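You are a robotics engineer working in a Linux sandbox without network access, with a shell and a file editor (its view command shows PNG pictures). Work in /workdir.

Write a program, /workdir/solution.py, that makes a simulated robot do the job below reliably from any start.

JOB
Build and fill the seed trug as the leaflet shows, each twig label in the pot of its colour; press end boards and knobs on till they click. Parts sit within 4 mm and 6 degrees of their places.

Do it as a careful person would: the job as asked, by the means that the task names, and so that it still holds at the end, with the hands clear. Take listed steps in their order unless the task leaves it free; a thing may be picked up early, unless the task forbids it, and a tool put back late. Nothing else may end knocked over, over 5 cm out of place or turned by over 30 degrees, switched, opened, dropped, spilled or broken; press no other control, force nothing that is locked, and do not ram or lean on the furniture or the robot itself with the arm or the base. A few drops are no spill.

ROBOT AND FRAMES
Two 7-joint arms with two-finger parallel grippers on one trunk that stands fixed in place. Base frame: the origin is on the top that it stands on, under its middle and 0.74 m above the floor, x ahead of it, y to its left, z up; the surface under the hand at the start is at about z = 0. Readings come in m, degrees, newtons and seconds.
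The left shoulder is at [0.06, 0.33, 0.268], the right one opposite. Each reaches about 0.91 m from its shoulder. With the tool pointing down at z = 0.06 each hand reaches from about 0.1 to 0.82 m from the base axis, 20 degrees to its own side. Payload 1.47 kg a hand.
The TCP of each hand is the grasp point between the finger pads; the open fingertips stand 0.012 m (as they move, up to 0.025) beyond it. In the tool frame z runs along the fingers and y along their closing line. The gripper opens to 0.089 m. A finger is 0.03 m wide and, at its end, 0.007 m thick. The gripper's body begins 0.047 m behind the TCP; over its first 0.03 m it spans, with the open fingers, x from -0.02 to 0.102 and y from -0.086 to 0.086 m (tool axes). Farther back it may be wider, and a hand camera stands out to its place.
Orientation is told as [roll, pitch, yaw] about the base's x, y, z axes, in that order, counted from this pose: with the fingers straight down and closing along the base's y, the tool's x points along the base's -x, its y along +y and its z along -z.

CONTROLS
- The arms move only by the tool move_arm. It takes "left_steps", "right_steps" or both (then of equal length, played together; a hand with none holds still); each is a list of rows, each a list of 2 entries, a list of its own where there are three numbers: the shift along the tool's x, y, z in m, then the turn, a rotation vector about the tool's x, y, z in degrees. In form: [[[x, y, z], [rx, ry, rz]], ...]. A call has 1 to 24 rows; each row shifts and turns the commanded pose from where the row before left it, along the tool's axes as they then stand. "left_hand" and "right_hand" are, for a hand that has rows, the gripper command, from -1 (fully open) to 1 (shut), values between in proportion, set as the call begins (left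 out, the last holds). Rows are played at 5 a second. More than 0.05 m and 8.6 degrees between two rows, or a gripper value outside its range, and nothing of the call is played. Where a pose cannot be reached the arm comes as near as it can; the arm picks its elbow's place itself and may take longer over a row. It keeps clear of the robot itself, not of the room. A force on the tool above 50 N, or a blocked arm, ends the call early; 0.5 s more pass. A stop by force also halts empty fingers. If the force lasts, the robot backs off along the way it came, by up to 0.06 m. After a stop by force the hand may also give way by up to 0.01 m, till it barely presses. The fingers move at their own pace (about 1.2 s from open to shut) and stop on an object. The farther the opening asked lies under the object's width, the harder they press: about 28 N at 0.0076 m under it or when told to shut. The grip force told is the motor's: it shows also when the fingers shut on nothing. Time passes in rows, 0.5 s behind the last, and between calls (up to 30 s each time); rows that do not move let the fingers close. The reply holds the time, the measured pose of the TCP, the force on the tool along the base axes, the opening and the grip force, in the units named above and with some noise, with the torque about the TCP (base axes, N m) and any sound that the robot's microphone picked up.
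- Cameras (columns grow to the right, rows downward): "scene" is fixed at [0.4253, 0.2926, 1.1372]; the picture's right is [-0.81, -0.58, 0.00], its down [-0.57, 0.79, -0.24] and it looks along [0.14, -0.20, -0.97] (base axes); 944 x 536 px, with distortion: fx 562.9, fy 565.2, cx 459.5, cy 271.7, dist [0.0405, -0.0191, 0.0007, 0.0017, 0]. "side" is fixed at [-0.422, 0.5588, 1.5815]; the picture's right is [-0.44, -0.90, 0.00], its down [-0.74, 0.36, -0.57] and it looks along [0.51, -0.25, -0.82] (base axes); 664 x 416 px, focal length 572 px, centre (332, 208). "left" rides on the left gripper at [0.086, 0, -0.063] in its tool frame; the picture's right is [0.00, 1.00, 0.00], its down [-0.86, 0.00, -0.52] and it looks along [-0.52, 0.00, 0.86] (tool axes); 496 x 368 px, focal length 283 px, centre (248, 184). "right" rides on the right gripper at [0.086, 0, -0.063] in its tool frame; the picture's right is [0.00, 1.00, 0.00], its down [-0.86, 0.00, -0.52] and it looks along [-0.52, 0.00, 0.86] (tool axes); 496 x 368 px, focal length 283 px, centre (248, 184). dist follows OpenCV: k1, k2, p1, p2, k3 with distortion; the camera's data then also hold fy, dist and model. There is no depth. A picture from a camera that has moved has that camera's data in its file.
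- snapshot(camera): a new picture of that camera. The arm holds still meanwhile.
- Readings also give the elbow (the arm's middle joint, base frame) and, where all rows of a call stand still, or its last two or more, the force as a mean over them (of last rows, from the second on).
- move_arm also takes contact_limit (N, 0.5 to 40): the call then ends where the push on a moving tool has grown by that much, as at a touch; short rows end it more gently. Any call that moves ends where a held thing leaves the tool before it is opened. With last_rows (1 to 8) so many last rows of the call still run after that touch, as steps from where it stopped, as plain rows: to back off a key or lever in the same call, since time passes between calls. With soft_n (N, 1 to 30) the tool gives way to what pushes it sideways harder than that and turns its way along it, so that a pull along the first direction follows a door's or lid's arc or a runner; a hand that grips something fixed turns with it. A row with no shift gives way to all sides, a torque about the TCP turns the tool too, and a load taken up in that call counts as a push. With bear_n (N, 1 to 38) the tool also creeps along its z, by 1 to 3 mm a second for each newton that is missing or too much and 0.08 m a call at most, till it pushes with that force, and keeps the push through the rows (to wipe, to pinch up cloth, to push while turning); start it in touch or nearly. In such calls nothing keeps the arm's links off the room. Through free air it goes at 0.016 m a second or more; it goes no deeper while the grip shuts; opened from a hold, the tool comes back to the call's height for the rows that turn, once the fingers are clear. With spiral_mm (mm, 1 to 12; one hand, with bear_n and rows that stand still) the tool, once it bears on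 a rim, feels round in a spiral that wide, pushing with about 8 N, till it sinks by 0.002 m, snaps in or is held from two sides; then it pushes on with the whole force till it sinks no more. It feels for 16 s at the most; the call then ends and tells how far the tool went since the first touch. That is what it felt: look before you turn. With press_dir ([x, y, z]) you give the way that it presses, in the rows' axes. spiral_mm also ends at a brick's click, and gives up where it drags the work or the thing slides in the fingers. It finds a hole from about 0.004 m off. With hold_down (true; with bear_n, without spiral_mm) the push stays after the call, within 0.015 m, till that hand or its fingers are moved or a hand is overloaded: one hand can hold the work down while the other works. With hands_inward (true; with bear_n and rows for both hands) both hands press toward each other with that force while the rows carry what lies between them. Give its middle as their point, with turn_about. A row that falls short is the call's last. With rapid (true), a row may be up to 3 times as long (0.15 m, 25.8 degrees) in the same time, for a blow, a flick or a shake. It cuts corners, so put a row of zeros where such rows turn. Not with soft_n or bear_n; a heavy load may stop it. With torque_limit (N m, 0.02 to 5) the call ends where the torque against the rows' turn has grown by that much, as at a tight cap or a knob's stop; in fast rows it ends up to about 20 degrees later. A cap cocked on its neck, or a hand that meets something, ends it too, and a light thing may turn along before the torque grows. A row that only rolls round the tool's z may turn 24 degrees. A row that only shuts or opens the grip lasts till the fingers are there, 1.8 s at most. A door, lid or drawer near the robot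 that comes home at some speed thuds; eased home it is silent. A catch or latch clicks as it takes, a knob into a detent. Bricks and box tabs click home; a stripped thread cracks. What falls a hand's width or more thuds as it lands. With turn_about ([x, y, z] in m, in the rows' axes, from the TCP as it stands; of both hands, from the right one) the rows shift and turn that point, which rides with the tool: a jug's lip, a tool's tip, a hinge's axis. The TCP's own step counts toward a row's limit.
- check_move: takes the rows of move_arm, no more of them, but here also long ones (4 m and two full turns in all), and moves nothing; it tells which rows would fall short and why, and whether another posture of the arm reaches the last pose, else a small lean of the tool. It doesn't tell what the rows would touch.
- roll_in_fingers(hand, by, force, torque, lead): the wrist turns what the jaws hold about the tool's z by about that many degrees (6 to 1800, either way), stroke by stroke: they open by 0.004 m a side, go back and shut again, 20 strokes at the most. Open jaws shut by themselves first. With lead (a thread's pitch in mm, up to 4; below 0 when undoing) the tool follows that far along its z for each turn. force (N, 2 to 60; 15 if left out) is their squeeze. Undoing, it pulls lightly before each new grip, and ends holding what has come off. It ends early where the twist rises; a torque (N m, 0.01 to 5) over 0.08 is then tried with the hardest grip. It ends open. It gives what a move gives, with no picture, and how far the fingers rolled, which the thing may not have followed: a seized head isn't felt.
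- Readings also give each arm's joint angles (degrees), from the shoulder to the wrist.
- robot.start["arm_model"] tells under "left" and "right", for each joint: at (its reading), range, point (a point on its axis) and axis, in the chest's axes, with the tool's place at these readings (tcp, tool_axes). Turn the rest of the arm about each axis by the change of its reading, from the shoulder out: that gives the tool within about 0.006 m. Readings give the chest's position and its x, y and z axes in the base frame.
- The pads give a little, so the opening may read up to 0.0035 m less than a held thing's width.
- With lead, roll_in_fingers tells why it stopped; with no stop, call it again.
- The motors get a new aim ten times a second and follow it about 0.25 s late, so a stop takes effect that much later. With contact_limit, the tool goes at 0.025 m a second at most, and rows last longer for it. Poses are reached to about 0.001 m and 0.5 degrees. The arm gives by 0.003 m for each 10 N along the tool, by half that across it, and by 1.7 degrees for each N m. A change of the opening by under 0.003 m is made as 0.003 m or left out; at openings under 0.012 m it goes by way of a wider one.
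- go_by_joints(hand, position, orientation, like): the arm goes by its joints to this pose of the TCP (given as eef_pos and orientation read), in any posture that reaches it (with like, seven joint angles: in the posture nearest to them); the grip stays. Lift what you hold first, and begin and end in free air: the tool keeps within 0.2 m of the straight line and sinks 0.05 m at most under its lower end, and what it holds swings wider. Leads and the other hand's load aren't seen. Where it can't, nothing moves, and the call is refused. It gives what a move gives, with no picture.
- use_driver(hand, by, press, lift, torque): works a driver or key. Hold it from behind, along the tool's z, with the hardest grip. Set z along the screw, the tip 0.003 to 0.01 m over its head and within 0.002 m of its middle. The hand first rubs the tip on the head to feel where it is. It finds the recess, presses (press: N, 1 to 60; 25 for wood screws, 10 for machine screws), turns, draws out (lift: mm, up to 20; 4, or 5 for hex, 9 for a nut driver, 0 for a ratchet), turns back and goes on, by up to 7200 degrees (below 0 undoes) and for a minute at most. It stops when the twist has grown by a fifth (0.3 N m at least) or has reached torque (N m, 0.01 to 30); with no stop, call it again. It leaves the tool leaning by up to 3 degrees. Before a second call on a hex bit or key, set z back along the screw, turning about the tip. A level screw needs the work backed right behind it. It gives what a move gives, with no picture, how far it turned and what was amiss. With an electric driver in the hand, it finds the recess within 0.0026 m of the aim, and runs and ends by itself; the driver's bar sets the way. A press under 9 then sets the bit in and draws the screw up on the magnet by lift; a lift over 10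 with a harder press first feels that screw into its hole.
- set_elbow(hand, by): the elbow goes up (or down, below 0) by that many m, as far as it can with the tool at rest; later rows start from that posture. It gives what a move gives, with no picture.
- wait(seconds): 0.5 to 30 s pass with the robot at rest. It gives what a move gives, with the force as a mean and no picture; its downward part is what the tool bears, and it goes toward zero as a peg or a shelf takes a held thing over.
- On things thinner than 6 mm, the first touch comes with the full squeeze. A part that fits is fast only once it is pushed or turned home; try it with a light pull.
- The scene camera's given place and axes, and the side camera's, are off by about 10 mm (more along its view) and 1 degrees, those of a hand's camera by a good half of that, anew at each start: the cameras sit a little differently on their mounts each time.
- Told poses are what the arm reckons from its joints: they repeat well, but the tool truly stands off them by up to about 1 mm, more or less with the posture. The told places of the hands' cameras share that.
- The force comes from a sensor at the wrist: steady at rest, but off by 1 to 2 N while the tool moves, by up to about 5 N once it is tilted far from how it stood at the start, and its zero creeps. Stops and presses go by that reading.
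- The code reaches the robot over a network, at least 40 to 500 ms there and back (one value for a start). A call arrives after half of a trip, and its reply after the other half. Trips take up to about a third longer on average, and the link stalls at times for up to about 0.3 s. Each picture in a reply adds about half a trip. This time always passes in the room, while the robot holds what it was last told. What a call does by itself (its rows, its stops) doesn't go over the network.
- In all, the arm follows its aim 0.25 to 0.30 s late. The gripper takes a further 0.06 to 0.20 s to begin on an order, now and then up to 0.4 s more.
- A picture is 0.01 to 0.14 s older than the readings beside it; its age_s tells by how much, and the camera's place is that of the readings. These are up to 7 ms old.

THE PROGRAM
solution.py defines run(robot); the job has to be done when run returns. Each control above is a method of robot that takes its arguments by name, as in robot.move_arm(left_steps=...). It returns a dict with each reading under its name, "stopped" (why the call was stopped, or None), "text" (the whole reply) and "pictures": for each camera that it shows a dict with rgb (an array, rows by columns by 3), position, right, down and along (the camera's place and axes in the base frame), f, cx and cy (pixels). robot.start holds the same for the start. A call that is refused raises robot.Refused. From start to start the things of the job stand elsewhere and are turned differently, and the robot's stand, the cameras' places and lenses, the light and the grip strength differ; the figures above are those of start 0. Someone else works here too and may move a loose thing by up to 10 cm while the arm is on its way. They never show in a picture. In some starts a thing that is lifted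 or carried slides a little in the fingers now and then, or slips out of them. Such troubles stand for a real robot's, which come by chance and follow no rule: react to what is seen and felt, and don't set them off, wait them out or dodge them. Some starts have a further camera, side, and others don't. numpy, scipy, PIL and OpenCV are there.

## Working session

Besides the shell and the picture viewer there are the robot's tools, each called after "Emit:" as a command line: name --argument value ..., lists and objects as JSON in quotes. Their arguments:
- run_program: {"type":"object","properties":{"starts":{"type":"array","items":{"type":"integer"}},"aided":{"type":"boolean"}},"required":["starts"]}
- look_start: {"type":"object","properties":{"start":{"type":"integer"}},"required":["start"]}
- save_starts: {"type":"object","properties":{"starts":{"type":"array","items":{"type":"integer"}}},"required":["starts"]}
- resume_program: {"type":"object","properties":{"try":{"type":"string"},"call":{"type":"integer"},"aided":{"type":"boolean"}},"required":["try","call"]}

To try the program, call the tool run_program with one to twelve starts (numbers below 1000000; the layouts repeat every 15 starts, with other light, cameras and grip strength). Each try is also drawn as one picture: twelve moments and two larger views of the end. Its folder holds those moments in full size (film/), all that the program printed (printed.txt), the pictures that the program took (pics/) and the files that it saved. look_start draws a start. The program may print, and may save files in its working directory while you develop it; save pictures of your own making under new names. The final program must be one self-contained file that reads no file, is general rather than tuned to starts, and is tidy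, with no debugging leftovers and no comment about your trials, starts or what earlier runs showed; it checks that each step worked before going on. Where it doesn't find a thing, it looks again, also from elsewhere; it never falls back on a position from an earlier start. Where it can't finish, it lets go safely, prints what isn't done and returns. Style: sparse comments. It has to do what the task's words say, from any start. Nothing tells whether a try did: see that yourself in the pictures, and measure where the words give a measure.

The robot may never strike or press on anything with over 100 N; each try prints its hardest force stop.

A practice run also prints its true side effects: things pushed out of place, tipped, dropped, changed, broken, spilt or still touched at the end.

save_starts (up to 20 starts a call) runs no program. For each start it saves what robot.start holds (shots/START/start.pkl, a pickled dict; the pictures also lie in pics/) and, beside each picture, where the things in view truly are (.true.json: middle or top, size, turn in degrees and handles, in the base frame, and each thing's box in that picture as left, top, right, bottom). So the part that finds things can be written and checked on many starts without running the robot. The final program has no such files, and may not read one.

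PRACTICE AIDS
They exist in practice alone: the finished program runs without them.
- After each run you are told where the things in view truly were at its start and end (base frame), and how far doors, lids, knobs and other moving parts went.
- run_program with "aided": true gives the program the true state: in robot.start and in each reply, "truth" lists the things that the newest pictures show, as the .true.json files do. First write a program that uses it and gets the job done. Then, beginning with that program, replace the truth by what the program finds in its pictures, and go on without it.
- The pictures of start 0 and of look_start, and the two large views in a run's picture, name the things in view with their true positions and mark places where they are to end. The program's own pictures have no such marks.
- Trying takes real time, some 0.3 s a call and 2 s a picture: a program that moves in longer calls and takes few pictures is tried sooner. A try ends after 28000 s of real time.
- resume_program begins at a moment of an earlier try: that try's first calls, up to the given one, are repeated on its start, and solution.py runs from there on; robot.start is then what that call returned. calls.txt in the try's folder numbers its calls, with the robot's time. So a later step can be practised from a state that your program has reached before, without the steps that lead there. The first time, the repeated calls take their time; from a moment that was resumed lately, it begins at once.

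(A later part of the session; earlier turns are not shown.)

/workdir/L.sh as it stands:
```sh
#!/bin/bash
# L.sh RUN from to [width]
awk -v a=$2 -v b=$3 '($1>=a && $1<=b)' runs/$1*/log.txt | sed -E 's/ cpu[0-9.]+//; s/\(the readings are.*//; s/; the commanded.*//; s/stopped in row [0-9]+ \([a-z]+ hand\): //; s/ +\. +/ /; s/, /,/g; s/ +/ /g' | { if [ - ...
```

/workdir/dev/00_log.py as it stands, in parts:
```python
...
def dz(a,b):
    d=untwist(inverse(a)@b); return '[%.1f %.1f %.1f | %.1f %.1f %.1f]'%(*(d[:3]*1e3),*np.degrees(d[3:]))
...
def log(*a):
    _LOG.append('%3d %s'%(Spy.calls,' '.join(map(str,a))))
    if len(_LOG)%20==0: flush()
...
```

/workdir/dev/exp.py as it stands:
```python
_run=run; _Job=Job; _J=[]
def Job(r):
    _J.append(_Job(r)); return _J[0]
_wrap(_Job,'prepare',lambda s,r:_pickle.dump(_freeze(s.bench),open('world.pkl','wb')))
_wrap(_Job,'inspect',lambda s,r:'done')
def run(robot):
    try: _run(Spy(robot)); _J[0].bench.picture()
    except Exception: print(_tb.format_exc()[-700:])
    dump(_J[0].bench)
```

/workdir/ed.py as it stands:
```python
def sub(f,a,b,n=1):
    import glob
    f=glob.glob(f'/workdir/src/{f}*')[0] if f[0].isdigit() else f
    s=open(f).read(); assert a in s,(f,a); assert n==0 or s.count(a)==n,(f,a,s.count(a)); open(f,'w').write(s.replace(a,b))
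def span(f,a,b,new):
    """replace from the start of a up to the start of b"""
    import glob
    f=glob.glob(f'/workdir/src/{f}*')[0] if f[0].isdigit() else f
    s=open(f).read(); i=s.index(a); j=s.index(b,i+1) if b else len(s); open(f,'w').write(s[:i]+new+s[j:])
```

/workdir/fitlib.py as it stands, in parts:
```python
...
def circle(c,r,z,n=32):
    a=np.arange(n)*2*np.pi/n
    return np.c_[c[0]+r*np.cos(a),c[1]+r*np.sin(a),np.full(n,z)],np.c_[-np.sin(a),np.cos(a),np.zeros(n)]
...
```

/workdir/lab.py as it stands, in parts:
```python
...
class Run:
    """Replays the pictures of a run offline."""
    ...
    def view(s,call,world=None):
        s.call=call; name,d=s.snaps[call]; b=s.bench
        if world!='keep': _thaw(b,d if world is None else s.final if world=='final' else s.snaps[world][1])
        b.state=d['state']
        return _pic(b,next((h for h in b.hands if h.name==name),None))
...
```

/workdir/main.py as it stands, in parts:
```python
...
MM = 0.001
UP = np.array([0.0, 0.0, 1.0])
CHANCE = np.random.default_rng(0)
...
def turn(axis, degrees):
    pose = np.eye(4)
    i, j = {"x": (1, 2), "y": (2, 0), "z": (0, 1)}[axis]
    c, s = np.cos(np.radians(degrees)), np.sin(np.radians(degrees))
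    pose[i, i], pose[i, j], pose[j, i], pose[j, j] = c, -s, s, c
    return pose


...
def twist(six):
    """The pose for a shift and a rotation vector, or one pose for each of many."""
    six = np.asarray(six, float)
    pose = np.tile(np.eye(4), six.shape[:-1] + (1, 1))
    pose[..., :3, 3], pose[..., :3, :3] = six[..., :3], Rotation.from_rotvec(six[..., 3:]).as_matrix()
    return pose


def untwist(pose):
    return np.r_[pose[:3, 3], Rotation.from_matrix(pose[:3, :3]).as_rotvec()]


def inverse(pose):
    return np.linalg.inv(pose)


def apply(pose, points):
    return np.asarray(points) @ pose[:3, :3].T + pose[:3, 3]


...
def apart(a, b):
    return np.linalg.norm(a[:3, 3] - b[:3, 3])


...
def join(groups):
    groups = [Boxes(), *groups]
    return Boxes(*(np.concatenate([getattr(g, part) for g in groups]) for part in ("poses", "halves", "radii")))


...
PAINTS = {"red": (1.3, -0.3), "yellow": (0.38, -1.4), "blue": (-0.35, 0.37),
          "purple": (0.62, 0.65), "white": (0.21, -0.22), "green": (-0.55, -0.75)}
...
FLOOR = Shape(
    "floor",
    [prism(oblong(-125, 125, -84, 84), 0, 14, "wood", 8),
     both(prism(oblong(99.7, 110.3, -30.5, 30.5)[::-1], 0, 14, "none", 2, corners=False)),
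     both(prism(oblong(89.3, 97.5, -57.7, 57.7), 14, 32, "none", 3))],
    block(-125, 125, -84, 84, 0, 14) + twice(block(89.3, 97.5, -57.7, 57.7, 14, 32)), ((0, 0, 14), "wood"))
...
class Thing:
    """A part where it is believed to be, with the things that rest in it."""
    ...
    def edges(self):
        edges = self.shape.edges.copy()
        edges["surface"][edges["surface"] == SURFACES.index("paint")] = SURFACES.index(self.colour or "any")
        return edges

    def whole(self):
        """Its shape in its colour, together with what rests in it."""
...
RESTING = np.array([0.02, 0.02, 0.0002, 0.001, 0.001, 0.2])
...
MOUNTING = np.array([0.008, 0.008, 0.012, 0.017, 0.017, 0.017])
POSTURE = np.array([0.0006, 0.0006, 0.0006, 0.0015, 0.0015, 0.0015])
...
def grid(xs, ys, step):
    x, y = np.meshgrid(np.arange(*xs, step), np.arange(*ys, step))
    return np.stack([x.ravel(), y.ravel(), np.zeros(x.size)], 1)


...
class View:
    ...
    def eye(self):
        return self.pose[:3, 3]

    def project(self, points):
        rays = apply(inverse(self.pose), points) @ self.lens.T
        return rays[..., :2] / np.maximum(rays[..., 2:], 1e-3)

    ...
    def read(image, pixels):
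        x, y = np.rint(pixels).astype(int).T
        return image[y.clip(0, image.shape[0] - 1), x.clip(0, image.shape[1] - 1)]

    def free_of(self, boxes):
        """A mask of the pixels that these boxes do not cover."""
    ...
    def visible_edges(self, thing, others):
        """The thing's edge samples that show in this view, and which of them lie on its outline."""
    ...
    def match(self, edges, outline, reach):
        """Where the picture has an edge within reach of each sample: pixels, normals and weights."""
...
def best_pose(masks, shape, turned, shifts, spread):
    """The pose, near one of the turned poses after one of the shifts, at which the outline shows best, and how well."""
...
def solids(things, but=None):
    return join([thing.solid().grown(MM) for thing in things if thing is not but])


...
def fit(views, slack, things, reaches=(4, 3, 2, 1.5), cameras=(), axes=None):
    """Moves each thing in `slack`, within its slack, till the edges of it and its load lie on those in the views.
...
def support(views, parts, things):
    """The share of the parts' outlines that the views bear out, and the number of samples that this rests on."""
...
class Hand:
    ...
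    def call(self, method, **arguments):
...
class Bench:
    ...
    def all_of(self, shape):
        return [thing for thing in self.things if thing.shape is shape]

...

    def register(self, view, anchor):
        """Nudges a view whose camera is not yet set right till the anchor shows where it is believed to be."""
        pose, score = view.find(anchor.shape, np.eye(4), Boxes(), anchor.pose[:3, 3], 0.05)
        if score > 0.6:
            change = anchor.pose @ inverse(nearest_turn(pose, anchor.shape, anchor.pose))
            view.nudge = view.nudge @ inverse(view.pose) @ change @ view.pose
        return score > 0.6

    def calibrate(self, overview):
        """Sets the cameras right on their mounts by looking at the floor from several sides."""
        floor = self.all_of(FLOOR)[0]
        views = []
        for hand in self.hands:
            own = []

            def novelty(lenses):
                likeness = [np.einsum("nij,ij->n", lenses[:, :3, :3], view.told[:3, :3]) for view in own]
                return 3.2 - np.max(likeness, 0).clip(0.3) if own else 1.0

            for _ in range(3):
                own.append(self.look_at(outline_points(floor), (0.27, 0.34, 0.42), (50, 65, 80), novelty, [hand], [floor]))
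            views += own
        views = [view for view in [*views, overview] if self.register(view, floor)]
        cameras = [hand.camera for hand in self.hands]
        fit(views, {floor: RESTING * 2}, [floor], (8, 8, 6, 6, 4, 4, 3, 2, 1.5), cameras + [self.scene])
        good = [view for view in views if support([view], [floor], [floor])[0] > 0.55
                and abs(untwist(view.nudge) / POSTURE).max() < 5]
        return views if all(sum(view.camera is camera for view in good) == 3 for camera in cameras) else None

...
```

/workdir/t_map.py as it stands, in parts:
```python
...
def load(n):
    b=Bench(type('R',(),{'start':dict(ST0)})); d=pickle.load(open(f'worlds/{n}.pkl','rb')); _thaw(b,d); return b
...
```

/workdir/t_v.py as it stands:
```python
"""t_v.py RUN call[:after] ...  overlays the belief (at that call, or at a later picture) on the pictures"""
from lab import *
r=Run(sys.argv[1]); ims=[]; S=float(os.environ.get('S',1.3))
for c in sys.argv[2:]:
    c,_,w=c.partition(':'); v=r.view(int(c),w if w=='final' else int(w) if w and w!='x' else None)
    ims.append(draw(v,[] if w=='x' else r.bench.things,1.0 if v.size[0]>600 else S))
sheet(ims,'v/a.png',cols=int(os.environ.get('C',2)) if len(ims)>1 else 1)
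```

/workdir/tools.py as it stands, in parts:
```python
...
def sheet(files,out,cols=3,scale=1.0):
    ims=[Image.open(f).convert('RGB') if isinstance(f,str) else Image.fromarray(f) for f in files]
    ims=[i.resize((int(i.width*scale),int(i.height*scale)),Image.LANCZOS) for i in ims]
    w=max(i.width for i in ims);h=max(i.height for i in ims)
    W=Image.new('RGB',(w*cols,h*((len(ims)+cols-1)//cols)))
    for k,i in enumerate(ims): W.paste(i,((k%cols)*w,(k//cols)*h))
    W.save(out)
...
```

```bash
cd /workdir; grep -E "PIC" runs/022_start38/log.txt | sed -n 19,26p | tr '\n' ' '; C=3 S=1 python3 t_v.py 022_start38 63:94 65:94 70:94 2>&1 | tail -3
```

```text
 63 PIC left  65 PIC left  70 PIC left  76 PIC right  79 PIC right  81 PIC right  83 PIC right  87 PIC right 
```

View /workdir/v/a.png

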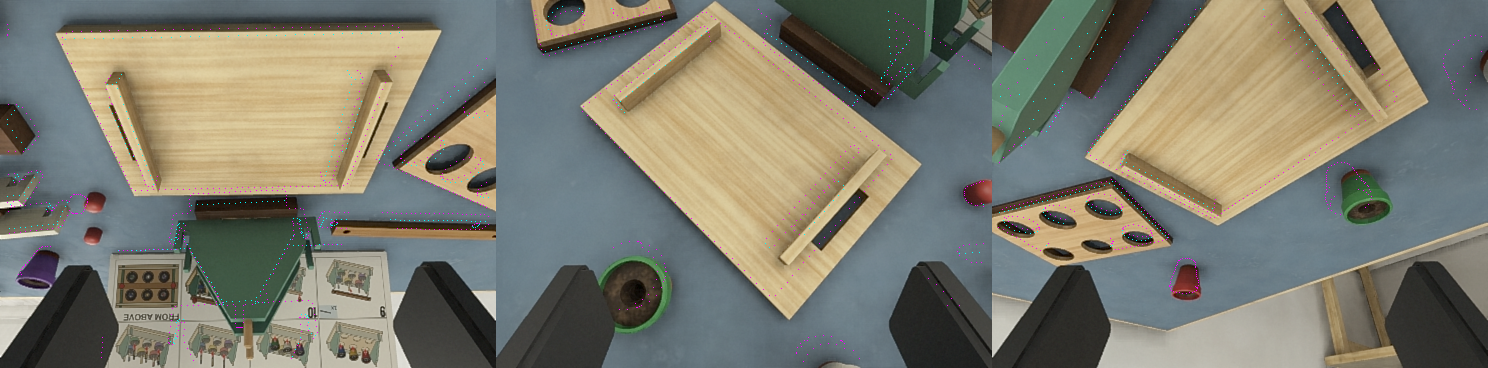

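```bash
cd /workdir; cat t_cal.py; cat ed.py; cat build.sh sims.sh; cat t_sim.py; nproc; free -g
```

```text
from lab import *
r=Run(sys.argv[1]);b=r.bench
cs=r.calls[1:7]
r.view(r.calls[7]);W=[r.view(c,'keep') for c in cs]
fl=b.all_of(FLOOR)[0]
for h in b.hands: h.camera.pose=np.eye(4)
print([b.register(v,fl) for v in W])
for k in range(2):
    fit(W,{fl:RESTING*2},[fl],(6,4,3,2,1.5),[h.camera for h in b.hands])
    print(pz(fl.pose),[dz(np.eye(4),h.camera.pose) for h in b.hands]);print([dz(np.eye(4),v.nudge) for v in W]);print([support([v],[fl],[fl]) for v in W])
ims=[draw(v,[fl],1.9) for v in W[:4]];sheet(ims,'v/a.png',2)
for t in b.things:
    if t.carrier or t.shape is LEAFLET: continue
    p0=t.pose;o=[]
    for v in W:
        v.nudge=np.eye(4)
        s,n=support([v],t.with_load(),b.things)
        if n<12: o.append('-');continue
        fit([v],{t:RESTING},b.things,(6,4,2.5,1.5));s,n=support([v],t.with_load(),b.things);o.append('%.1f,%.1f(%.2f/%d)'%(*t.pose[:2,3]*1e3,s,n));t.move(p0)
    print(t,*o)
def sub(f,a,b,n=1):
    import glob
    f=glob.glob(f'/workdir/src/{f}*')[0] if f[0].isdigit() else f
    s=open(f).read(); assert a in s,(f,a); assert n==0 or s.count(a)==n,(f,a,s.count(a)); open(f,'w').write(s.replace(a,b))
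def span(f,a,b,new):
    """replace from the start of a up to the start of b"""
    import glob
    f=glob.glob(f'/workdir/src/{f}*')[0] if f[0].isdigit() else f
    s=open(f).read(); i=s.index(a); j=s.index(b,i+1) if b else len(s); open(f,'w').write(s[:i]+new+s[j:])
#!/bin/bash
cd /workdir; cat src/*.py > main.py; cat main.py $@ > solution.py; python3 -m py_compile solution.py
#!/bin/bash
cd /workdir; export OMP_NUM_THREADS=1; printf '%s\n' ${@:2} | xargs -P2 -n1 python3 $1 2>&1 | sort -n
"""kinematic simulation of the job on a surveyed world (no pictures, no contact)"""
import lab
from t_map import *
G=vars(lab); _thaw=lab._thaw
class Fake:
    class Refused(Exception): pass
    def __init__(s):
        s.st={k:v for k,v in ST0.items() if k!='pictures'}; s.start=s.st; s.q={}; s.w={}; s.P={}; s.t=0; s.worst=[]; s.n=0
    def setup(s,b):
        s.b=b; s.h={h.name:h for h in b.hands}
        for h in b.hands: s.put(h.name,h.parked.copy()); s.st[h.name+'_grip_width']=FULL_OPENING
    def put(s,n,q,P=None):
        P=s.h[n].arm.tool(q)[0] if P is None else P; s.P[n]=P; R=P@inverse(FINGERS_DOWN)
        s.st.update({n+'_joint angles':list(q),n+'_eef_pos':P[:3,3].tolist(),n+'_orientation':Rotation.from_matrix(R[:3,:3]).as_euler('xyz',degrees=True).tolist(),'stopped':None,'text':''})
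    def go_by_joints(s,hand,like,**k):
        s.t+=.85+abs(np.subtract(like,s.st[hand+'_joint angles'])).max()/52; s.n+=1; s.put(hand,np.array(like)); return s.st
    def move_arm(s,**k):
        n='left' if 'left_steps' in k else 'right'; P=s.P[n]; h=s.h[n]; s.n+=1
        for a,r in k[n+'_steps']:
            assert np.linalg.norm(a)<.05 and np.linalg.norm(r)<8.6
            P=P@twist([*a,*np.radians(r)]); s.t+=.2
        q,f=h.arm.solve(P)
        if not f[0]: log('IKFAIL',pz(P),q.round())
        s.put(n,q[0],P)
        if n+'_hand' in k:
            w=(1-k[n+'_hand'])/2*FULL_OPENING; s.st[n+'_grip_width']=max(w,s.closing if w==0 else 0)
        if k.get('bear_n',0)>20: s.st['text']='snap'
        return s.st
class FV:
    def __init__(s,b): s.b=b
    def bare_table(s):
        spots=grid(*TABLE,0.005); ok=(abs(spots[:,1])<.39)&(spots[:,0]<.98); ok&=~(s.b.taken()+s.b.body()).hide(np.array([.42,.29,1.14]),spots+[0,0,.001])
        ok=np.pad(ok.reshape(len(np.unique(spots[:,1])),-1).astype(np.uint8),1); return spots,.005*cv2.distanceTransform(ok,cv2.DIST_L2,5)[1:-1,1:-1].ravel()
def simulate(n,prep=None,only=None):
    r=Fake(); j=Job(r); b=j.bench; _thaw(b,pickle.load(open(f'worlds/{n}.pkl','rb'))); r.setup(b); b.survey=lambda:None; j.prepare()
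    b.picture=lambda h=None:FV(b); j.confirm=j.sight_held=j.check=lambda *a:None
    pk=j.pick
    def pick(p): r.closing=p.grasp.width; pk(p)
    j.pick=pick; G['_LOG'].clear(); t0=time.time()
    try:
        if prep: prep(j)
        else: j.fetch_early()
        for st in j.steps if only is None else only(j): j.mount(st,j.parts_for(st))
        for h in b.hands: h.park()
    except Trouble as e: log('SAY END',e)
    return j,r,list(G['_LOG']),time.time()-t0
G['flush']=lambda:None; G['print']=lambda *a:log('SAY',*a)
def report(n,L,r,dt):
    o=[]
    for l in L:
        w=l.split()
        if w[1]=='plan_for':
            m=l.split(' tilt ')[1].split()
            if float(m[2])>5 or 'VIA' in l: o.append(l[13:].split(' (')[0].replace('tilt ','t').replace('cost ','c')+(' VIA'+l.split('VIA')[1][:14] if 'VIA' in l else ''))
        elif 'SAY' in l or 'explore' in l or 'NOWATCH' in l or 'IKFAIL' in l: o.append(l[4:].upper())
    o=[k if n==1 else f'{k} x{n}' for k,n in __import__('collections').Counter(o).items()]
    sys.stdout.write(f'{n}: {r.n} calls {r.t:.0f}s robot, {dt:.0f}s cpu | '+'; '.join(o)[:420]+'\n'); sys.stdout.flush()
if __name__=='__main__':
    for n in map(int,sys.argv[1:]):
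        j,r,L,dt=simulate(n); report(n,L,r,dt)
2
               total        used        free      shared  buff/cache   available
Mem:               3           0           3           0           0           3
Swap:              0           0           0
```

```bash
cd /workdir; cat > e.py <<'E'
from ed import *
span('60','    def register(self, view, anchor):','    def calibrate(self','''    def register(self, view, anchor):
        """Nudges a view whose camera is not yet set right till the anchor shows where it is believed to be."""
        def spread(some, scale):
            return some @ twist(CHANCE.normal(size=(len(some), 6)) * MOUNTING * scale / 2)

        sharp = anchor.whole()
        sharp.edges["depth"][::2] /= 3
        turned = np.array([anchor.pose @ turn("z", yaw) for yaw in range(-6, 7, 3)])
        shifts = np.concatenate([grid((-0.06, 0.06), (-0.06, 0.06), 0.007) + z * UP for z in np.linspace(-0.04, 0.04, 9)])
        seen = Thing(anchor.shape, best_pose({view: view.free_of(view.body)}, sharp, turned, shifts, spread)[0])
        fit([view], {seen: 2 * MOUNTING}, [seen], (8, 6, 4, 3, 2))
        view.nudge = view.nudge @ inverse(view.pose) @ anchor.pose @ inverse(seen.pose) @ view.pose
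        return support([view], [anchor], [anchor])[0] > 0.6

''')
sub('60','''(8, 8, 6, 6, 4, 4, 3, 2, 1.5), cameras + [self.scene])
        good = [view for view in views if support([view], [floor], [floor])[0] > 0.55''','''(2, 6, 4, 3, 2, 1.5), cameras + [self.scene])
        good = [view for view in views if support([view], [floor], [floor])[0] > 0.6''')
E
python3 e.py; ./build.sh dev/00_log.py dev/exp.py
cat > t_cal.py <<'E'
from lab import *
rng=np.random.default_rng(1)
for name in sys.argv[1:]:
    r=Run(name);b=r.bench
    L=[l.split() for l in open(r.dir+'/log.txt')]
    ends=[int(l[0]) for l in L if len(l)>1 and l[1]=='calibrate']
    for e in ends:
      cs=[c for c in r.calls if c<=e][-6:]; ov=[c for c in r.calls if c<=e and r.snaps[c][0]=='scene'][-1]
      for trial in range(int(os.environ.get('N',1))):
        r.view(cs[-1]); W=[r.view(c,'keep') for c in cs+[ov]]
        fl=b.all_of(FLOOR)[0]; cams=[h.camera for h in b.hands]
        for c in cams+[b.scene]: c.pose=np.eye(4)
        true={h.name:r.final['cams'][h.name][0] for h in b.hands}; err={}
        if trial:
            for h in b.hands:
                err[h.name]=twist(rng.normal(size=6)*[.009,.009,.02,.013,.013,.013]); E=true[h.name]@inverse(err[h.name])
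                for v in W:
                    if v.camera is h.camera: v.told=v.told@E
        t=time.time(); ok=[b.register(v,fl) for v in W]; s0=[support([v],[fl],[fl])[0] for v in W]; V=[v for v,o in zip(W,ok) if o]
        fit(V,{fl:RESTING*2},[fl],(2,6,4,3,2,1.5),cams+[b.scene])
        print(name,e,' '.join('%.2f'%s for s in s0),'|',' '.join('%.2f'%support([v],[fl],[fl])[0] for v in V),'n%.1f'%max(abs(untwist(v.nudge)/POSTURE).max() for v in V),*[dz(err.get(h.name,true[h.name]),h.camera.pose) for h in b.hands],*(['E']+['%.0f'%(1e3*np.linalg.norm(x[:3,3])) for x in err.values()] if trial else []),'%.1fs'%(time.time()-t))
E
python3 t_cal.py 022_start38 022_start42 022_start36 022_start35 022_start41
```

```text
022_start38 23 1.00 1.00 0.74 0.90 0.87 0.96 0.98 | 1.00 1.00 0.74 0.86 0.86 1.00 0.98 n0.9 [-8.9 -10.5 22.0 | -0.8 -0.3 -0.8] [1.0 0.4 -0.0 | 0.0 -0.2 0.0] 1.9s
022_start38 52 0.99 1.00 0.95 0.82 1.00 0.95 0.98 | 0.99 1.00 0.95 0.82 1.00 0.94 0.98 n0.8 [-9.0 -10.7 21.6 | -0.8 -0.3 -0.7] [0.4 0.2 -0.2 | 0.0 -0.1 0.1] 2.2s
022_start38 81 1.00 1.00 0.93 0.83 1.00 0.96 0.98 | 1.00 1.00 0.94 0.83 1.00 0.96 0.98 n0.9 [-8.9 -10.6 21.7 | -0.8 -0.3 -0.7] [0.3 0.7 -0.1 | 0.1 -0.1 0.1] 1.9s
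022_start42 30 0.99 0.98 1.00 0.98 0.99 1.00 1.00 | 0.99 0.98 1.00 0.98 0.99 1.00 1.00 n1.2 [-0.1 -0.1 -0.1 | 0.1 0.0 -0.0] [-0.2 -0.3 -0.1 | -0.1 0.0 -0.0] 1.8s
022_start42 58 1.00 0.97 1.00 0.98 1.00 1.00 1.00 | 1.00 0.98 1.00 0.97 1.00 1.00 1.00 n1.0 [-0.3 0.0 0.1 | 0.0 0.0 -0.0] [-0.2 -0.1 -0.2 | -0.1 0.0 -0.0] 1.9s
022_start42 86 1.00 1.00 1.00 0.96 0.99 1.00 1.00 | 1.00 0.99 1.00 0.97 0.99 1.00 1.00 n0.9 [-0.2 0.0 0.0 | 0.0 -0.0 -0.0] [-0.3 -0.1 -0.1 | -0.0 0.0 0.0] 2.2s
022_start36 25 0.99 1.00 1.00 0.81 0.99 1.00 1.00 | 0.99 1.00 1.00 0.78 1.00 1.00 1.00 n1.4 [-0.0 0.2 -0.4 | 0.0 -0.0 -0.0] [0.1 0.1 -0.4 | -0.1 -0.0 -0.0] 1.9s
022_start35 25 1.00 0.96 0.97 1.00 0.95 1.00 0.70 | 1.00 0.97 1.00 1.00 0.95 1.00 0.70 n1.1 [-0.3 0.0 -0.2 | 0.0 0.1 -0.0] [-0.0 0.1 -0.5 | -0.0 0.0 -0.1] 1.8s
022_start41 31 0.98 0.98 0.84 0.99 0.98 0.93 1.00 | 0.98 0.75 0.84 1.00 0.99 0.99 1.00 n1.0 [-0.4 -1.1 -0.1 | -0.1 0.1 0.0] [0.2 0.1 -0.1 | -0.0 -0.0 0.0] 3.1s
```

```bash
cd /workdir; (N=4 python3 t_cal.py 022_start35 022_start36 022_start37 022_start39 022_start40 022_start41 > v/c1.txt 2>&1 & N=4 python3 t_cal.py 022_start43 022_start44 020_start30 020_start31 020_start33 020_start34 > v/c2.txt 2>&1; wait); cat v/c1.txt v/c2.txt | python3 -c "
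import sys,re
for l in sys.stdin:
    m=re.findall(r'\[([^\]]*)\]',l)
    if len(m)<2: print(l.strip()); continue
    a=[[float(x) for x in k.replace('|','').split()] for k in m]; s=[float(x) for x in l.split('|')[0].split()[2:]]
    print(l.split()[0][-2:],'%.2f'%min(s),'%.1f'%max(max(map(abs,k[:3])) for k in a),l.split(']')[-1].strip()[:8],end=' ; ')
"
```

```text
35 0.70 0.5 1.9s ; 35 0.70 0.3 E 10 10  ; 35 0.70 0.3 E 12 7 3 ; 35 0.70 0.9 E 30 23  ; 36 0.80 0.4 2.1s ; 36 0.82 0.4 E 16 9 2 ; 36 0.80 0.5 E 12 22  ; 36 0.79 0.3 E 20 34  ; 37 0.67 0.4 1.8s ; 37 0.83 0.5 E 11 16  ; 37 0.83 0.3 E 16 8 2 ; 37 0.83 0.4 E 29 25  ; 39 0.90 0.5 1.9s ; 39 0.89 1.0 E 21 14  ; 39 0.90 1.0 E 53 21  ; 39 0.91 0.7 E 6 24 1 ; 40 0.82 0.9 2.0s ; 40 0.82 0.8 E 8 23 1 ; 40 0.81 0.7 E 44 15  ; 40 0.82 0.6 E 6 20 2 ; 41 0.84 1.1 2.0s ; 41 0.84 0.8 E 19 32  ; 41 0.84 1.0 E 26 38  ; 41 0.84 0.7 E 26 9 4 ; 43 0.93 0.3 2.9s ; 43 0.93 0.5 E 10 10  ; 43 0.93 0.3 E 12 7 3 ; 43 0.93 0.6 E 30 23  ; 44 0.98 0.3 3.1s ; 44 0.98 0.4 E 16 9 2 ; 44 0.98 0.4 E 12 22  ; 44 0.98 0.3 E 20 34  ; 30 0.84 0.2 1.7s ; 30 0.83 0.6 E 11 16  ; 30 0.83 0.2 E 16 8 2 ; 30 0.83 0.6 E 29 25  ; 31 0.88 0.4 2.0s ; 31 0.88 0.5 E 21 14  ; 31 0.88 1.4 E 53 21  ; 31 0.88 0.5 E 6 24 1 ; 33 0.98 0.9 2.3s ; 33 0.98 0.8 E 8 23 1 ; 33 0.98 1.0 E 44 15  ; 33 0.98 1.4 E 6 20 2 ; 34 0.94 0.3 2.1s ; 34 0.94 0.5 E 19 32  ; 34 0.94 0.9 E 26 38  ; 34 0.94 0.4 E 26 9 3 ; 
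```

```bash
cd /workdir; for r in 36 37 39 40 41 42 43 44; do echo "== $r"; grep -vE "^real" runs/022_start$r/printed.txt | cut -c1-110 | uniq -c; done; grep -E "FITS.*False" runs/022_start{36,37,39,40,41,42,43,44}/log.txt | sed 's/runs.022_start//; s/.log.txt//' | cut -c1-100
```

```text
== 36
      1 white pot: the white pot is not where it was
      2 green label: the green label does not sit right
      1 white label: the white label does not sit right
      1 The trug is built and filled.
== 37
      1 blue pot: the right arm fell short
      1 purple pot: the right arm refused a move: row 1 steps farther than a row can; nothing moved
      1 knob: the knob cannot be put in as it is held
      1 The trug is built and filled.
== 39
      2 red pot: the red pot cannot be put in as it is held
      1 handle: the handle is not where it was
      1 The trug is built and filled.
== 40
      1 handle: the handle is no longer over its place
      1 blue pot: the blue pot does not sit right
      2 blue pot: the blue pot was not found
      1 yellow label: the yellow label does not sit right
      1 The trug is built and filled.
== 41
      2 handle: the right arm fell short
      1 knob: the knob is no longer over its place
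      1 knob: the knob cannot be put in as it is held
      1 The trug is built and filled.
== 42
      1 green pot: the green pot is not where it was
      3 knob: the left arm fell short
      1 The trug is built and filled.
== 43
      1 pot plate: the pot plate cannot be put in as it is held
      1 pot plate: the pot plate slipped out of the left hand
      1 purple pot: the purple pot cannot be put in as it is held
      1 handle: the handle slipped out of the right hand
      1 The trug is built and filled.
== 44
      4 purple pot: the purple pot cannot be put in as it is held
      1 blue pot: the blue pot does not sit right
      1 blue label: the blue label does not sit right
      1 blue pot: the blue pot does not sit right
      1 Not done: blue pot.
36:535 FITS green label False [4.4 -1.3 -0.8 | 0.6 -6.2 -0.0]
36:537 FITS green label False [4.1 -1.5 0.3 | 0.4 -6.5 0.0]
36:538 FITS green label False [3.0 -1.5 4.8 | 0.5 -7.8 0.0]
36:538 FITS green label False [3.0 -1.5 4.8 | 0.5 -7.8 0.0]
36:560 FITS green label False [0.9 0.1 -1.0 | -2.7 1.2 0.0]
36:563 FITS green label False [3.3 0.7 -0.7 | -2.1 -1.1 -0.0]
36:564 FITS green label False [1.2 0.2 3.5 | -2.6 -0.9 0.0]
36:564 FITS green label False [1.2 0.2 3.5 | -2.6 -0.9 0.0]
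36:686 FITS white label False [-1.6 2.3 1.8 | 2.8 -1.9 -0.0]
36:688 FITS white label False [-1.8 1.3 1.9 | 1.5 -1.5 0.0]
36:690 FITS white label False [-1.9 0.7 1.9 | 0.9 -1.1 -0.0]
36:690 FITS white label False [-1.9 0.7 1.9 | 0.9 -1.1 -0.0]
40:418 FITS yellow label False [-6.5 -0.2 0.9 | -0.3 8.2 0.0]
40:421 FITS yellow label False [-7.1 -0.6 1.0 | -0.5 8.7 0.0]
40:666 FITS yellow label False [-0.6 -2.8 -0.3 | -1.4 4.2 -0.0]
40:668 FITS yellow label False [-0.4 -2.8 -0.2 | -1.6 4.1 -0.0]
40:852 FITS yellow label False [-0.6 -2.6 -0.3 | -1.3 4.3 0.0]
40:859 FITS yellow label False [-0.0 -1.0 1.9 | -0.7 3.9 -0.0]
42:697 FITS yellow label False [0.7 -1.3 1.7 | 1.9 -0.6 -0.0]
44:727 FITS blue label False [2.8 1.4 0.0 | 1.4 -5.9 0.0]
44:746 FITS blue label False [-0.1 -0.9 1.7 | -0.6 -3.5 0.0]
44:748 FITS blue label False [3.1 0.4 1.8 | 0.9 -7.3 -0.0]
44:749 FITS blue label False [1.8 0.3 1.6 | 0.9 -5.6 -0.0]
44:749 FITS blue label False [1.8 0.3 1.6 | 0.9 -5.6 -0.0]
44:780 FITS purple label False [-1.9 2.4 1.6 | 5.2 1.6 0.0]
44:783 FITS white label False [-4.9 -1.0 1.9 | -0.3 6.0 0.0]
```

```bash
cd /workdir; ls runs/022_start36/pics | tail -6; ./L.sh 022_start36 520 538 150; ./L.sh 022_start36 555 564 150
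```

```text
778_right.json
778_right.png
784_left.json
784_left.png
788_scene.json
788_scene.png
520 go_b r 0 t1136 [417.2,148.1,191.1] F [-0.2,-0.1,0.3] w9.1 miss2 
521 go_b l 0 t1138 [489.2,270.7,106.1] F [-2.8,2.4,-0.2] w88.9 miss1 
522 PIC left
523 PIC right
523 HELD green label slide [2.0 -0.2 -4.0 | -0.0 -0.5 0.0] sup [[0.9,48.0],[0.75,48.0]] carrier [-0.1 -0.3 -0.0 | 0.0 -0.0 0.1] [[0.56,603.0],[0.67,43
524 move r 13 conta=6 t1144 [416.1,149.7,159.2] F [-0.3,-0.2,0.6] w9.1 
525 PIC left
526 PIC right
526 HELD green label slide [2.2 0.1 -4.8 | -0.1 -0.6 -0.0] sup [[0.87,47.0],[0.75,48.0]] carrier [0.0 0.0 -0.1 | -0.0 -0.0 -0.1] [[0.58,596.0],[0.63,4
527 move r 15 conta=5 t1149 [416.1,149.5,135.1] F [-0.3,0.0,0.7] w9.1 
528 move r 14 conta=5 t1152 [416.8,150.1,119.2] F [-0.3,0.2,1.3] w9.1 TOUCH
529 move r 8 bear_=9 soft_=1.5 t1155 [418.0,151.2,118.7] F [-0.3,-0.8,8.6] w9.1 
530 move r 7 conta=5 t1157 [419.1,151.9,118.8] F [-0.5,-0.6,1.5] w9.1 TOUCH
531 move r 8 bear_=9 spira=3 t1174 [418.7,154.5,117.4] F [-0.1,-3.9,8.9] w8.8 the right tool went since the first touch: [-0.0007,0.0024,-0.0014]
531 insert LEFT [4.3 -3.8 -1.8 | -0.5 0.2 -0.0]
532 move r 1 right=0.59 t1176 [418.6,154.5,117.5] F [0.0,-0.3,0.5] w17.9 
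533 move r 11 t1179 [417.5,153.7,183.9] F [-0.3,-0.3,0.0] w17.9 
534 PIC left
535 PIC right
535 FITS green label False [4.4 -1.3 -0.8 | 0.6 -6.2 -0.0]
536 move r 1 right=-1 t1183 [417.4,153.7,183.7] F [-0.3,-0.2,0.1] w88.9 
537 PIC right
537 FITS green label False [4.1 -1.5 0.3 | 0.4 -6.5 0.0]
538 PIC right
538 FITS green label False [3.0 -1.5 4.8 | 0.5 -7.8 0.0]
538 FITS green label False [3.0 -1.5 4.8 | 0.5 -7.8 0.0]
538 plan_for green label right tilt 0 cost 0.1 (414.3 150.4 31.4 y-152.3 l7.9) 
555 move r 15 conta=5 t1221 [421.0,150.9,141.1] F [-0.4,-0.2,0.4] w8.8 
556 move r 14 conta=5 t1224 [422.1,150.7,125.5] F [-0.3,0.2,0.9] w8.8 TOUCH
556 insert LEFT [0.3 -0.0 -2.9 | 0.3 0.2 -0.0]
557 move r 1 right=0.59 t1225 [422.1,150.7,125.4] F [-0.2,0.1,0.3] w17.9 
558 move r 10 t1228 [421.7,150.5,192.8] F [-0.3,-0.1,0.2] w17.9 
559 PIC left
560 PIC right
560 FITS green label False [0.9 0.1 -1.0 | -2.7 1.2 0.0]
561 move r 1 right=-1 t1232 [421.7,150.5,192.6] F [-0.3,-0.1,0.4] w88.9 
562 go_b r 0 t1233 [413.1,146.3,192.9] F [-0.4,0.4,0.3] w88.9 miss0 
563 PIC right
563 FITS green label False [3.3 0.7 -0.7 | -2.1 -1.1 -0.0]
564 PIC right
564 FITS green label False [1.2 0.2 3.5 | -2.6 -0.9 0.0]
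564 FITS green label False [1.2 0.2 3.5 | -2.6 -0.9 0.0]
564 plan_for green label right tilt 0 cost 0.0 (416.6 150.2 29.9 y-169.7 l2.8) 
```

```bash
cd /workdir; cat > t_y.py <<'E'
"""t_y.py RUN,what,call,call.. zoom on a named thing"""
from lab import *
ims=[]
for a in sys.argv[1:]:
    name,what,*cs=a.split(','); r=Run(name)
    for c in cs:
        c,_,w=c.partition(':'); c=int(c); v=r.view(c,int(w) if w else None); b=r.bench; t=[t for t in b.things if str(t)==what.replace('_',' ')][0]
        p=v.project(apply(t.pose,t.shape.edges['point'])); m=(p.min(0)+p.max(0))/2; R=int(os.environ.get('R',75)); m=m.clip(R,v.size-R)
        S=165/R
        im=cv2.resize((255*(v.rgb/255)**.7).astype(np.uint8),None,fx=S,fy=S,interpolation=cv2.INTER_CUBIC)
        e,o=v.visible_edges(t,solids(b.things,t))
        for u in (v.project(e['point'])+.5)*S-.5: cv2.circle(im,(int(round(u[0])),int(round(u[1]))),1,(255,0,255),-1)
        ims.append(im[int((m[1]-R)*S):int((m[1]-R)*S)+330,int((m[0]-R)*S):int((m[0]-R)*S)+330]); print(c,np.round(support([v],[t],b.things),2),end=' ')
sheet(ims,'v/a.png',cols=4)
E
grep PIC runs/022_start36/log.txt | awk '($1>528&&$1<566)||($1>680&&$1<692){printf "%s ",$1}'; R=70 python3 t_y.py 022_start36,green_label,534,535,537,538,560,563 022_start36,white_label,688,690
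```

```text
534 535 537 538 541 543 547 549 550 552 553 559 560 563 564 683 686 688 690 534 [ 0.45 58.  ] 535 [ 0.17 58.  ] 537 [ 0.56 57.  ] 538 [ 0.72 57.  ] 560 [ 0.19 57.  ] 563 [ 0.74 58.  ] 688 [ 0.57 60.  ] 690 [ 0.65 60.  ] 
```

View /workdir/v/a.png

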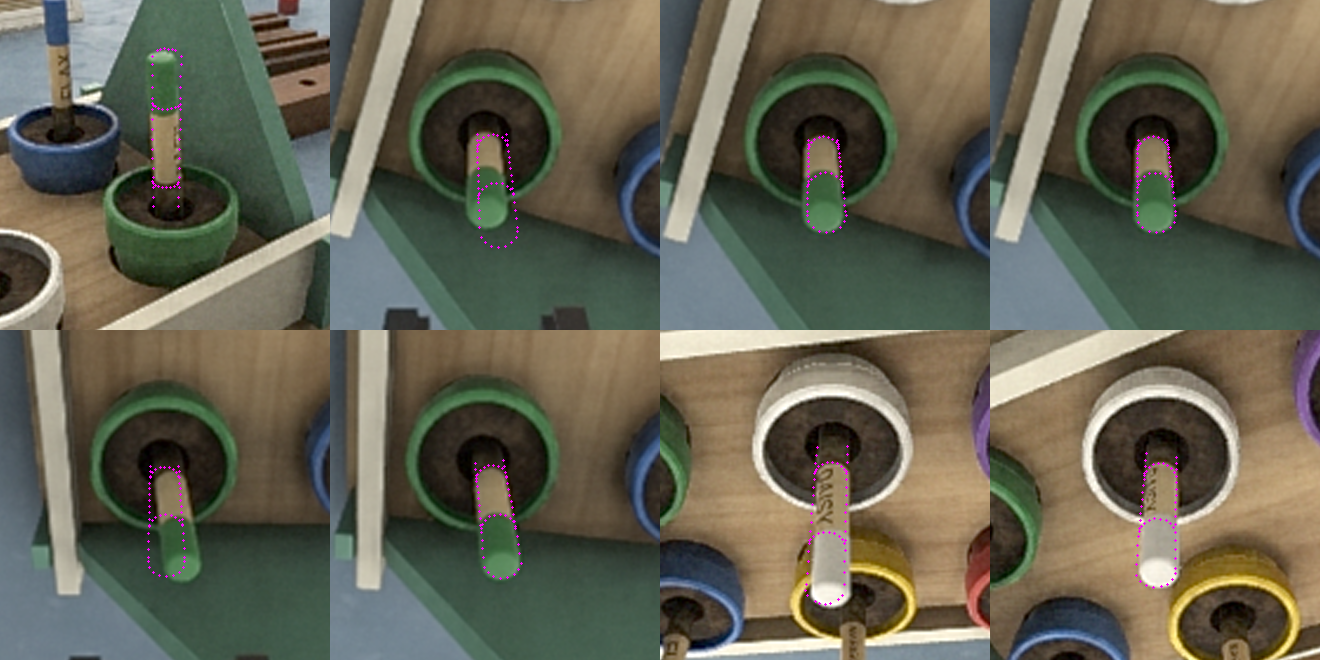

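```bash
cd /workdir; python3 -c "
import json,glob
f=sorted(glob.glob('shots/0/pics/*scene*.true.json'))[0]; d=json.load(open(f)); print(type(d)); 
for t in (d if isinstance(d,list) else d['things']): print(json.dumps(t)[:210])
" | awk 'NR<=12'; python3 - <<'E'
import re,glob,numpy as np,collections
S=collections.defaultdict(list);F=collections.defaultdict(list);N=collections.defaultdict(list)
for f in glob.glob('/workdir/runs/02[02]*/log.txt'):
    if '38' in f: continue
    cur=None;nb=0;first=False
    for l in open(f):
        w=l.split()
        if len(w)<2: continue
        if w[1]=='plan_for': cur=re.split(' left| right',l[13:])[0].split()[-1]; nb=0
        if 'bear_=9' in l: nb+=1
        if w[1]=='insert': S[cur].append([float(x) for x in re.findall(r'-?\d+\.\d',l.split('LEFT')[1])[:6]]); N[cur].append(nb); first=True
        if w[1]=='FITS' and first: F[cur].append([float(x) for x in re.findall(r'-?\d+\.\d',l.split('[')[1])[:6]]); first=False
for k in S:
    a=np.array(S[k]);b=np.array(F[k]);h=np.hypot(b[:,0],b[:,1])
    print(k,len(a),'left z %.1f±%.1f'%(a[:,2].mean(),a[:,2].std()),'xy %.1f max %.1f'%(np.hypot(*a[:,:2].T).mean(),np.hypot(*a[:,:2].T).max()),'bears',np.bincount(N[k]),'| seen xy %.1f max %.1f z %.1f±%.1f'%(h.mean(),h.max(),b[:,2].mean(),b[:,2].std()))
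E
```

```text
<class 'dict'>
{"name": "trug floor", "centre": [0.509, 0.02, 0.016], "size": [0.25, 0.168, 0.032], "yaw": 0.0, "tilt": 0, "foot_top_z": [0.0, 0.032], "box": [432, 209, 579, 304]}
{"name": "side slat", "centre": [0.189, -0.046, 0.029], "size": [0.246, 0.008, 0.034], "yaw": 174.0, "tilt": 0, "foot_top_z": [0.012, 0.046], "box": [607, 299, 717, 390]}
{"name": "side slat", "centre": [0.183, -0.098, 0.029], "size": [0.246, 0.008, 0.034], "yaw": 174.0, "tilt": 0, "foot_top_z": [0.012, 0.046], "box": [624, 279, 733, 370]}
{"name": "pot plate", "centre": [0.772, -0.035, 0.012], "size": [0.198, 0.13, 0.006], "yaw": 177.0, "tilt": 0, "foot_top_z": [0.009, 0.015], "box": [365, 133, 476, 234]}
{"name": "red thumb pot", "centre": [0.835, 0.201, 0.023], "size": [0.047, 0.047, 0.046], "yaw": 154.0, "tilt": 0, "foot_top_z": [0.0, 0.047], "box": [310, 236, 335, 260]}
{"name": "red twig label", "centre": [0.207, 0.035, 0.049], "size": [0.009, 0.009, 0.088], "yaw": 173.0, "tilt": 0, "foot_top_z": [0.005, 0.093], "box": [626, 367, 642, 374]}
{"name": "yellow thumb pot", "centre": [0.1, 0.133, 0.023], "size": [0.047, 0.047, 0.046], "yaw": -73.0, "tilt": 0, "foot_top_z": [0.0, 0.047], "box": [636, 437, 665, 464]}
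{"name": "yellow twig label", "centre": [0.088, 0.05, 0.049], "size": [0.009, 0.009, 0.088], "yaw": 173.0, "tilt": 0, "foot_top_z": [0.005, 0.093], "box": [675, 414, 695, 421]}
{"name": "blue thumb pot", "centre": [0.229, -0.213, 0.023], "size": [0.047, 0.047, 0.046], "yaw": -89.0, "tilt": 0, "foot_top_z": [0.0, 0.047], "box": [675, 251, 703, 275]}
{"name": "blue twig label", "centre": [0.286, 0.025, 0.049], "size": [0.009, 0.009, 0.088], "yaw": 173.0, "tilt": 0, "foot_top_z": [0.005, 0.093], "box": [594, 336, 608, 346]}
{"name": "purple thumb pot", "centre": [0.216, 0.153, 0.023], "size": [0.047, 0.047, 0.046], "yaw": 89.0, "tilt": 0, "foot_top_z": [0.0, 0.047], "box": [580, 407, 606, 433]}
board 26 left z -1.7±0.3 xy 0.7 max 1.5 bears [20  6] | seen xy 0.3 max 0.5 z 0.6±0.5
slat 26 left z -0.7±0.3 xy 0.5 max 1.0 bears [22  3  1] | seen xy 0.8 max 2.4 z 0.6±0.2
plate 15 left z 0.5±0.5 xy 0.6 max 1.4 bears [15] | seen xy 0.7 max 1.2 z -0.6±0.7
pot 80 left z -0.5±0.5 xy 0.7 max 1.6 bears [80] | seen xy 0.9 max 2.4 z 0.4±0.5
label 77 left z -1.1±1.2 xy 0.7 max 5.7 bears [75  0  2] | seen xy 1.4 max 6.5 z -0.3±0.7
handle 12 left z 0.2±0.3 xy 0.6 max 2.0 bears [9 2 1] | seen xy 0.5 max 0.9 z -0.3±0.2
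knob 24 left z -1.3±0.7 xy 0.6 max 1.7 bears [19  5] | seen xy 0.5 max 1.5 z 0.1±0.7
```

```bash
cd /workdir; grep -E "PIC|FITS|plan_for|spot|bears" runs/022_start44/log.txt | awk '$1>700' | cut -c1-110 | grep -vE "FITS.*True" | head -30 | sed 's/ cpu.*//' | tr '\n' ';'; echo; grep -E "PIC|FITS|plan_for|spot|bears" runs/022_start40/log.txt | awk '$1>650' | cut -c1-110 | grep -vE "FITS.*True" | head -24| sed 's/ cpu.*//' | tr '\n' ';'
```

```text
701 PIC right;702 PIC left;711 PIC right;712 PIC left;722 PIC left;724 PIC left;726 PIC left;727 PIC left;727 FITS blue label False [2.8 1.4 0.0 | 1.4 -5.9 0.0];728 PIC left;731 PIC left;731 spot blue pot ;733 PIC left;733 spot blue pot ;735 PIC left;735 spot blue pot 0.67 (551.1 138.0 14.7 y-63.9 l0.1);735 bears_out blue pot False (549.5 137.6 14.7 y99.9 l0.1);737 PIC left;737 spot blue pot 0.48 (551.1 138.0 14.7 y-63.9 l0.1);741 PIC left;741 bears_out blue pot True (549.5 138.3 12.9 y85.1 l0.9);744 PIC left;746 PIC left;746 FITS blue label False [-0.1 -0.9 1.7 | -0.6 -3.5 0.0];748 PIC left;748 FITS blue label False [3.1 0.4 1.8 | 0.9 -7.3 -0.0];749 PIC left;749 FITS blue label False [1.8 0.3 1.6 | 0.9 -5.6 -0.0];749 FITS blue label False [1.8 0.3 1.6 | 0.9 -5.6 -0.0];749 plan_for blue label left tilt 0 cost 0.2 (549.3 137.6 28.1 y-172.7 l5.6) ;
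656 PIC right;657 PIC left;661 PIC left;663 PIC left;665 PIC left;666 PIC left;666 FITS yellow label False [-0.6 -2.8 -0.3 | -1.4 4.2 -0.0];668 PIC left;668 FITS yellow label False [-0.4 -2.8 -0.2 | -1.6 4.1 -0.0];670 PIC left;672 PIC left;672 spot blue pot 0.73 (537.9 56.6 14.6 y-73.9 l0.1);674 PIC left;674 bears_out blue pot False (538.9 58.5 14.2 y-76.6 l2.6);676 PIC left;676 spot blue pot 0.58 (538.1 56.7 14.6 y-73.9 l0.1);676 bears_out blue pot False (538.0 57.6 14.6 y-83.9 l0.1);678 PIC left;678 spot blue pot 0.46 (538.1 56.7 14.6 y-73.9 l0.1);678 bears_out blue pot False (538.5 57.7 14.6 y-81.3 l0.1);680 PIC left;680 spot blue pot ;682 PIC left;682 spot blue pot 0.56 (538.5 56.9 14.8 y-73.9 l0.0);
```

```bash
cd /workdir; R=60 python3 t_y.py 022_start44,blue_pot,711,712,722,724 022_start40,blue_pot,656,657,661,663
```

```text
711 [0. 0.] 712 [ 0.82 11.  ] 722 [ 0.21 19.  ] 724 [ 0.24 33.  ] 656 [0. 0.] 657 [0.4 5. ] 661 [ 0.62 16.  ] 663 [ 0.26 35.  ] 
```

View /workdir/v/a.png

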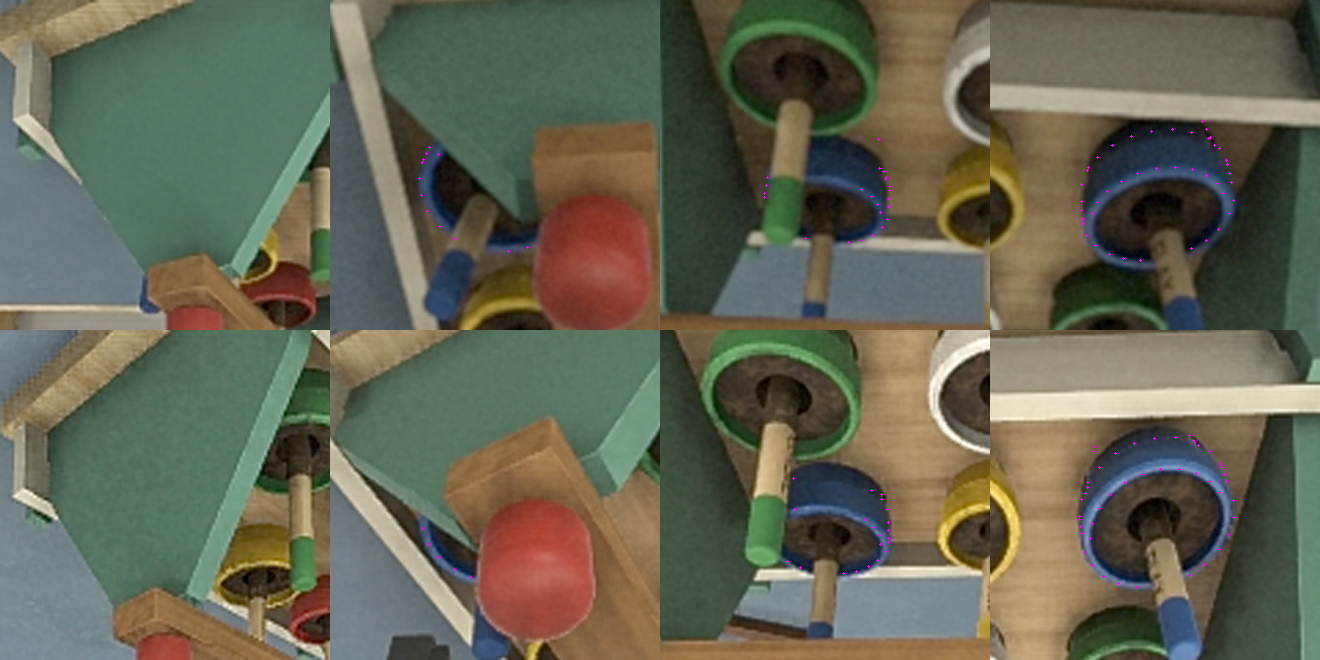

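```bash
cd /workdir; cat > t_c.py <<'E'
from lab import *
for a in sys.argv[1:]:
    name,what,*cs=a.split(','); r=Run(name)
    for c in cs:
        v=r.view(int(c)); b=r.bench; t=[t for t in b.things if str(t)==what.replace('_',' ')][0]
        e,o=v.visible_edges(t,solids(b.things,t)); e=e[o&(e['surface']>0)]
        near=max(1.2,1.1*MM*v.lens[0,0]/apart(v.pose,t.pose)); px,n,w=v.match(e,np.ones(len(e),bool),np.ceil(2*near))
        m=abs(((px-v.project(e['point']))*n).sum(1)); L=v.read(v.logs,px-2*n); lk=((L[:,0]-L[:,1])+1j*(L[:,2]-L[:,1]))/complex(*PAINTS[t.colour])
        x,y=np.rint(px-2*n).astype(int).T
        print(c,len(e),'near %.2f w %.2f surf %.2f'%((m<near).mean(),(w>.15).mean(),(v.surfaces[e['surface'],y,x]>60).mean()),'abs',np.percentile(abs(lk),[10,50,90]).round(2),'ang',np.percentile(np.angle(lk),[10,50,90]).round(2))
E
python3 t_c.py 022_start44,blue_pot,712,722,724 022_start40,blue_pot,657,661,663  022_start44,green_pot,722,724 022_start44,white_pot,722 022_start44,purple_pot,712
```

```text
712 11 near 0.91 w 0.91 surf 0.91 abs [0.81 0.91 0.97] ang [-0.34 -0.23 -0.15]
722 19 near 0.68 w 0.95 surf 0.37 abs [0.39 0.88 1.82] ang [-1.63 -0.24  1.87]
724 33 near 0.61 w 1.00 surf 0.61 abs [0.5  0.63 0.94] ang [-1.92 -0.31 -0.19]
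657 5 near 0.60 w 1.00 surf 0.80 abs [0.78 0.87 1.27] ang [-0.97 -0.18 -0.01]
661 16 near 0.69 w 1.00 surf 0.88 abs [0.58 0.79 1.28] ang [-0.63 -0.17 -0.08]
663 35 near 0.54 w 1.00 surf 0.66 abs [0.28 0.6  1.02] ang [-1.68 -0.31 -0.1 ]
722 38 near 0.79 w 1.00 surf 0.76 abs [0.83 0.94 1.29] ang [0.09 0.26 0.73]
724 16 near 0.56 w 0.94 surf 0.56 abs [0.65 1.   1.21] ang [0.19 0.27 0.83]
722 38 near 0.45 w 0.97 surf 0.95 abs [0.9  1.22 1.81] ang [-0.12 -0.01  0.09]
712 7 near 0.57 w 1.00 surf 0.71 abs [0.76 0.95 1.01] ang [-0.85 -0.28  0.  ]
```

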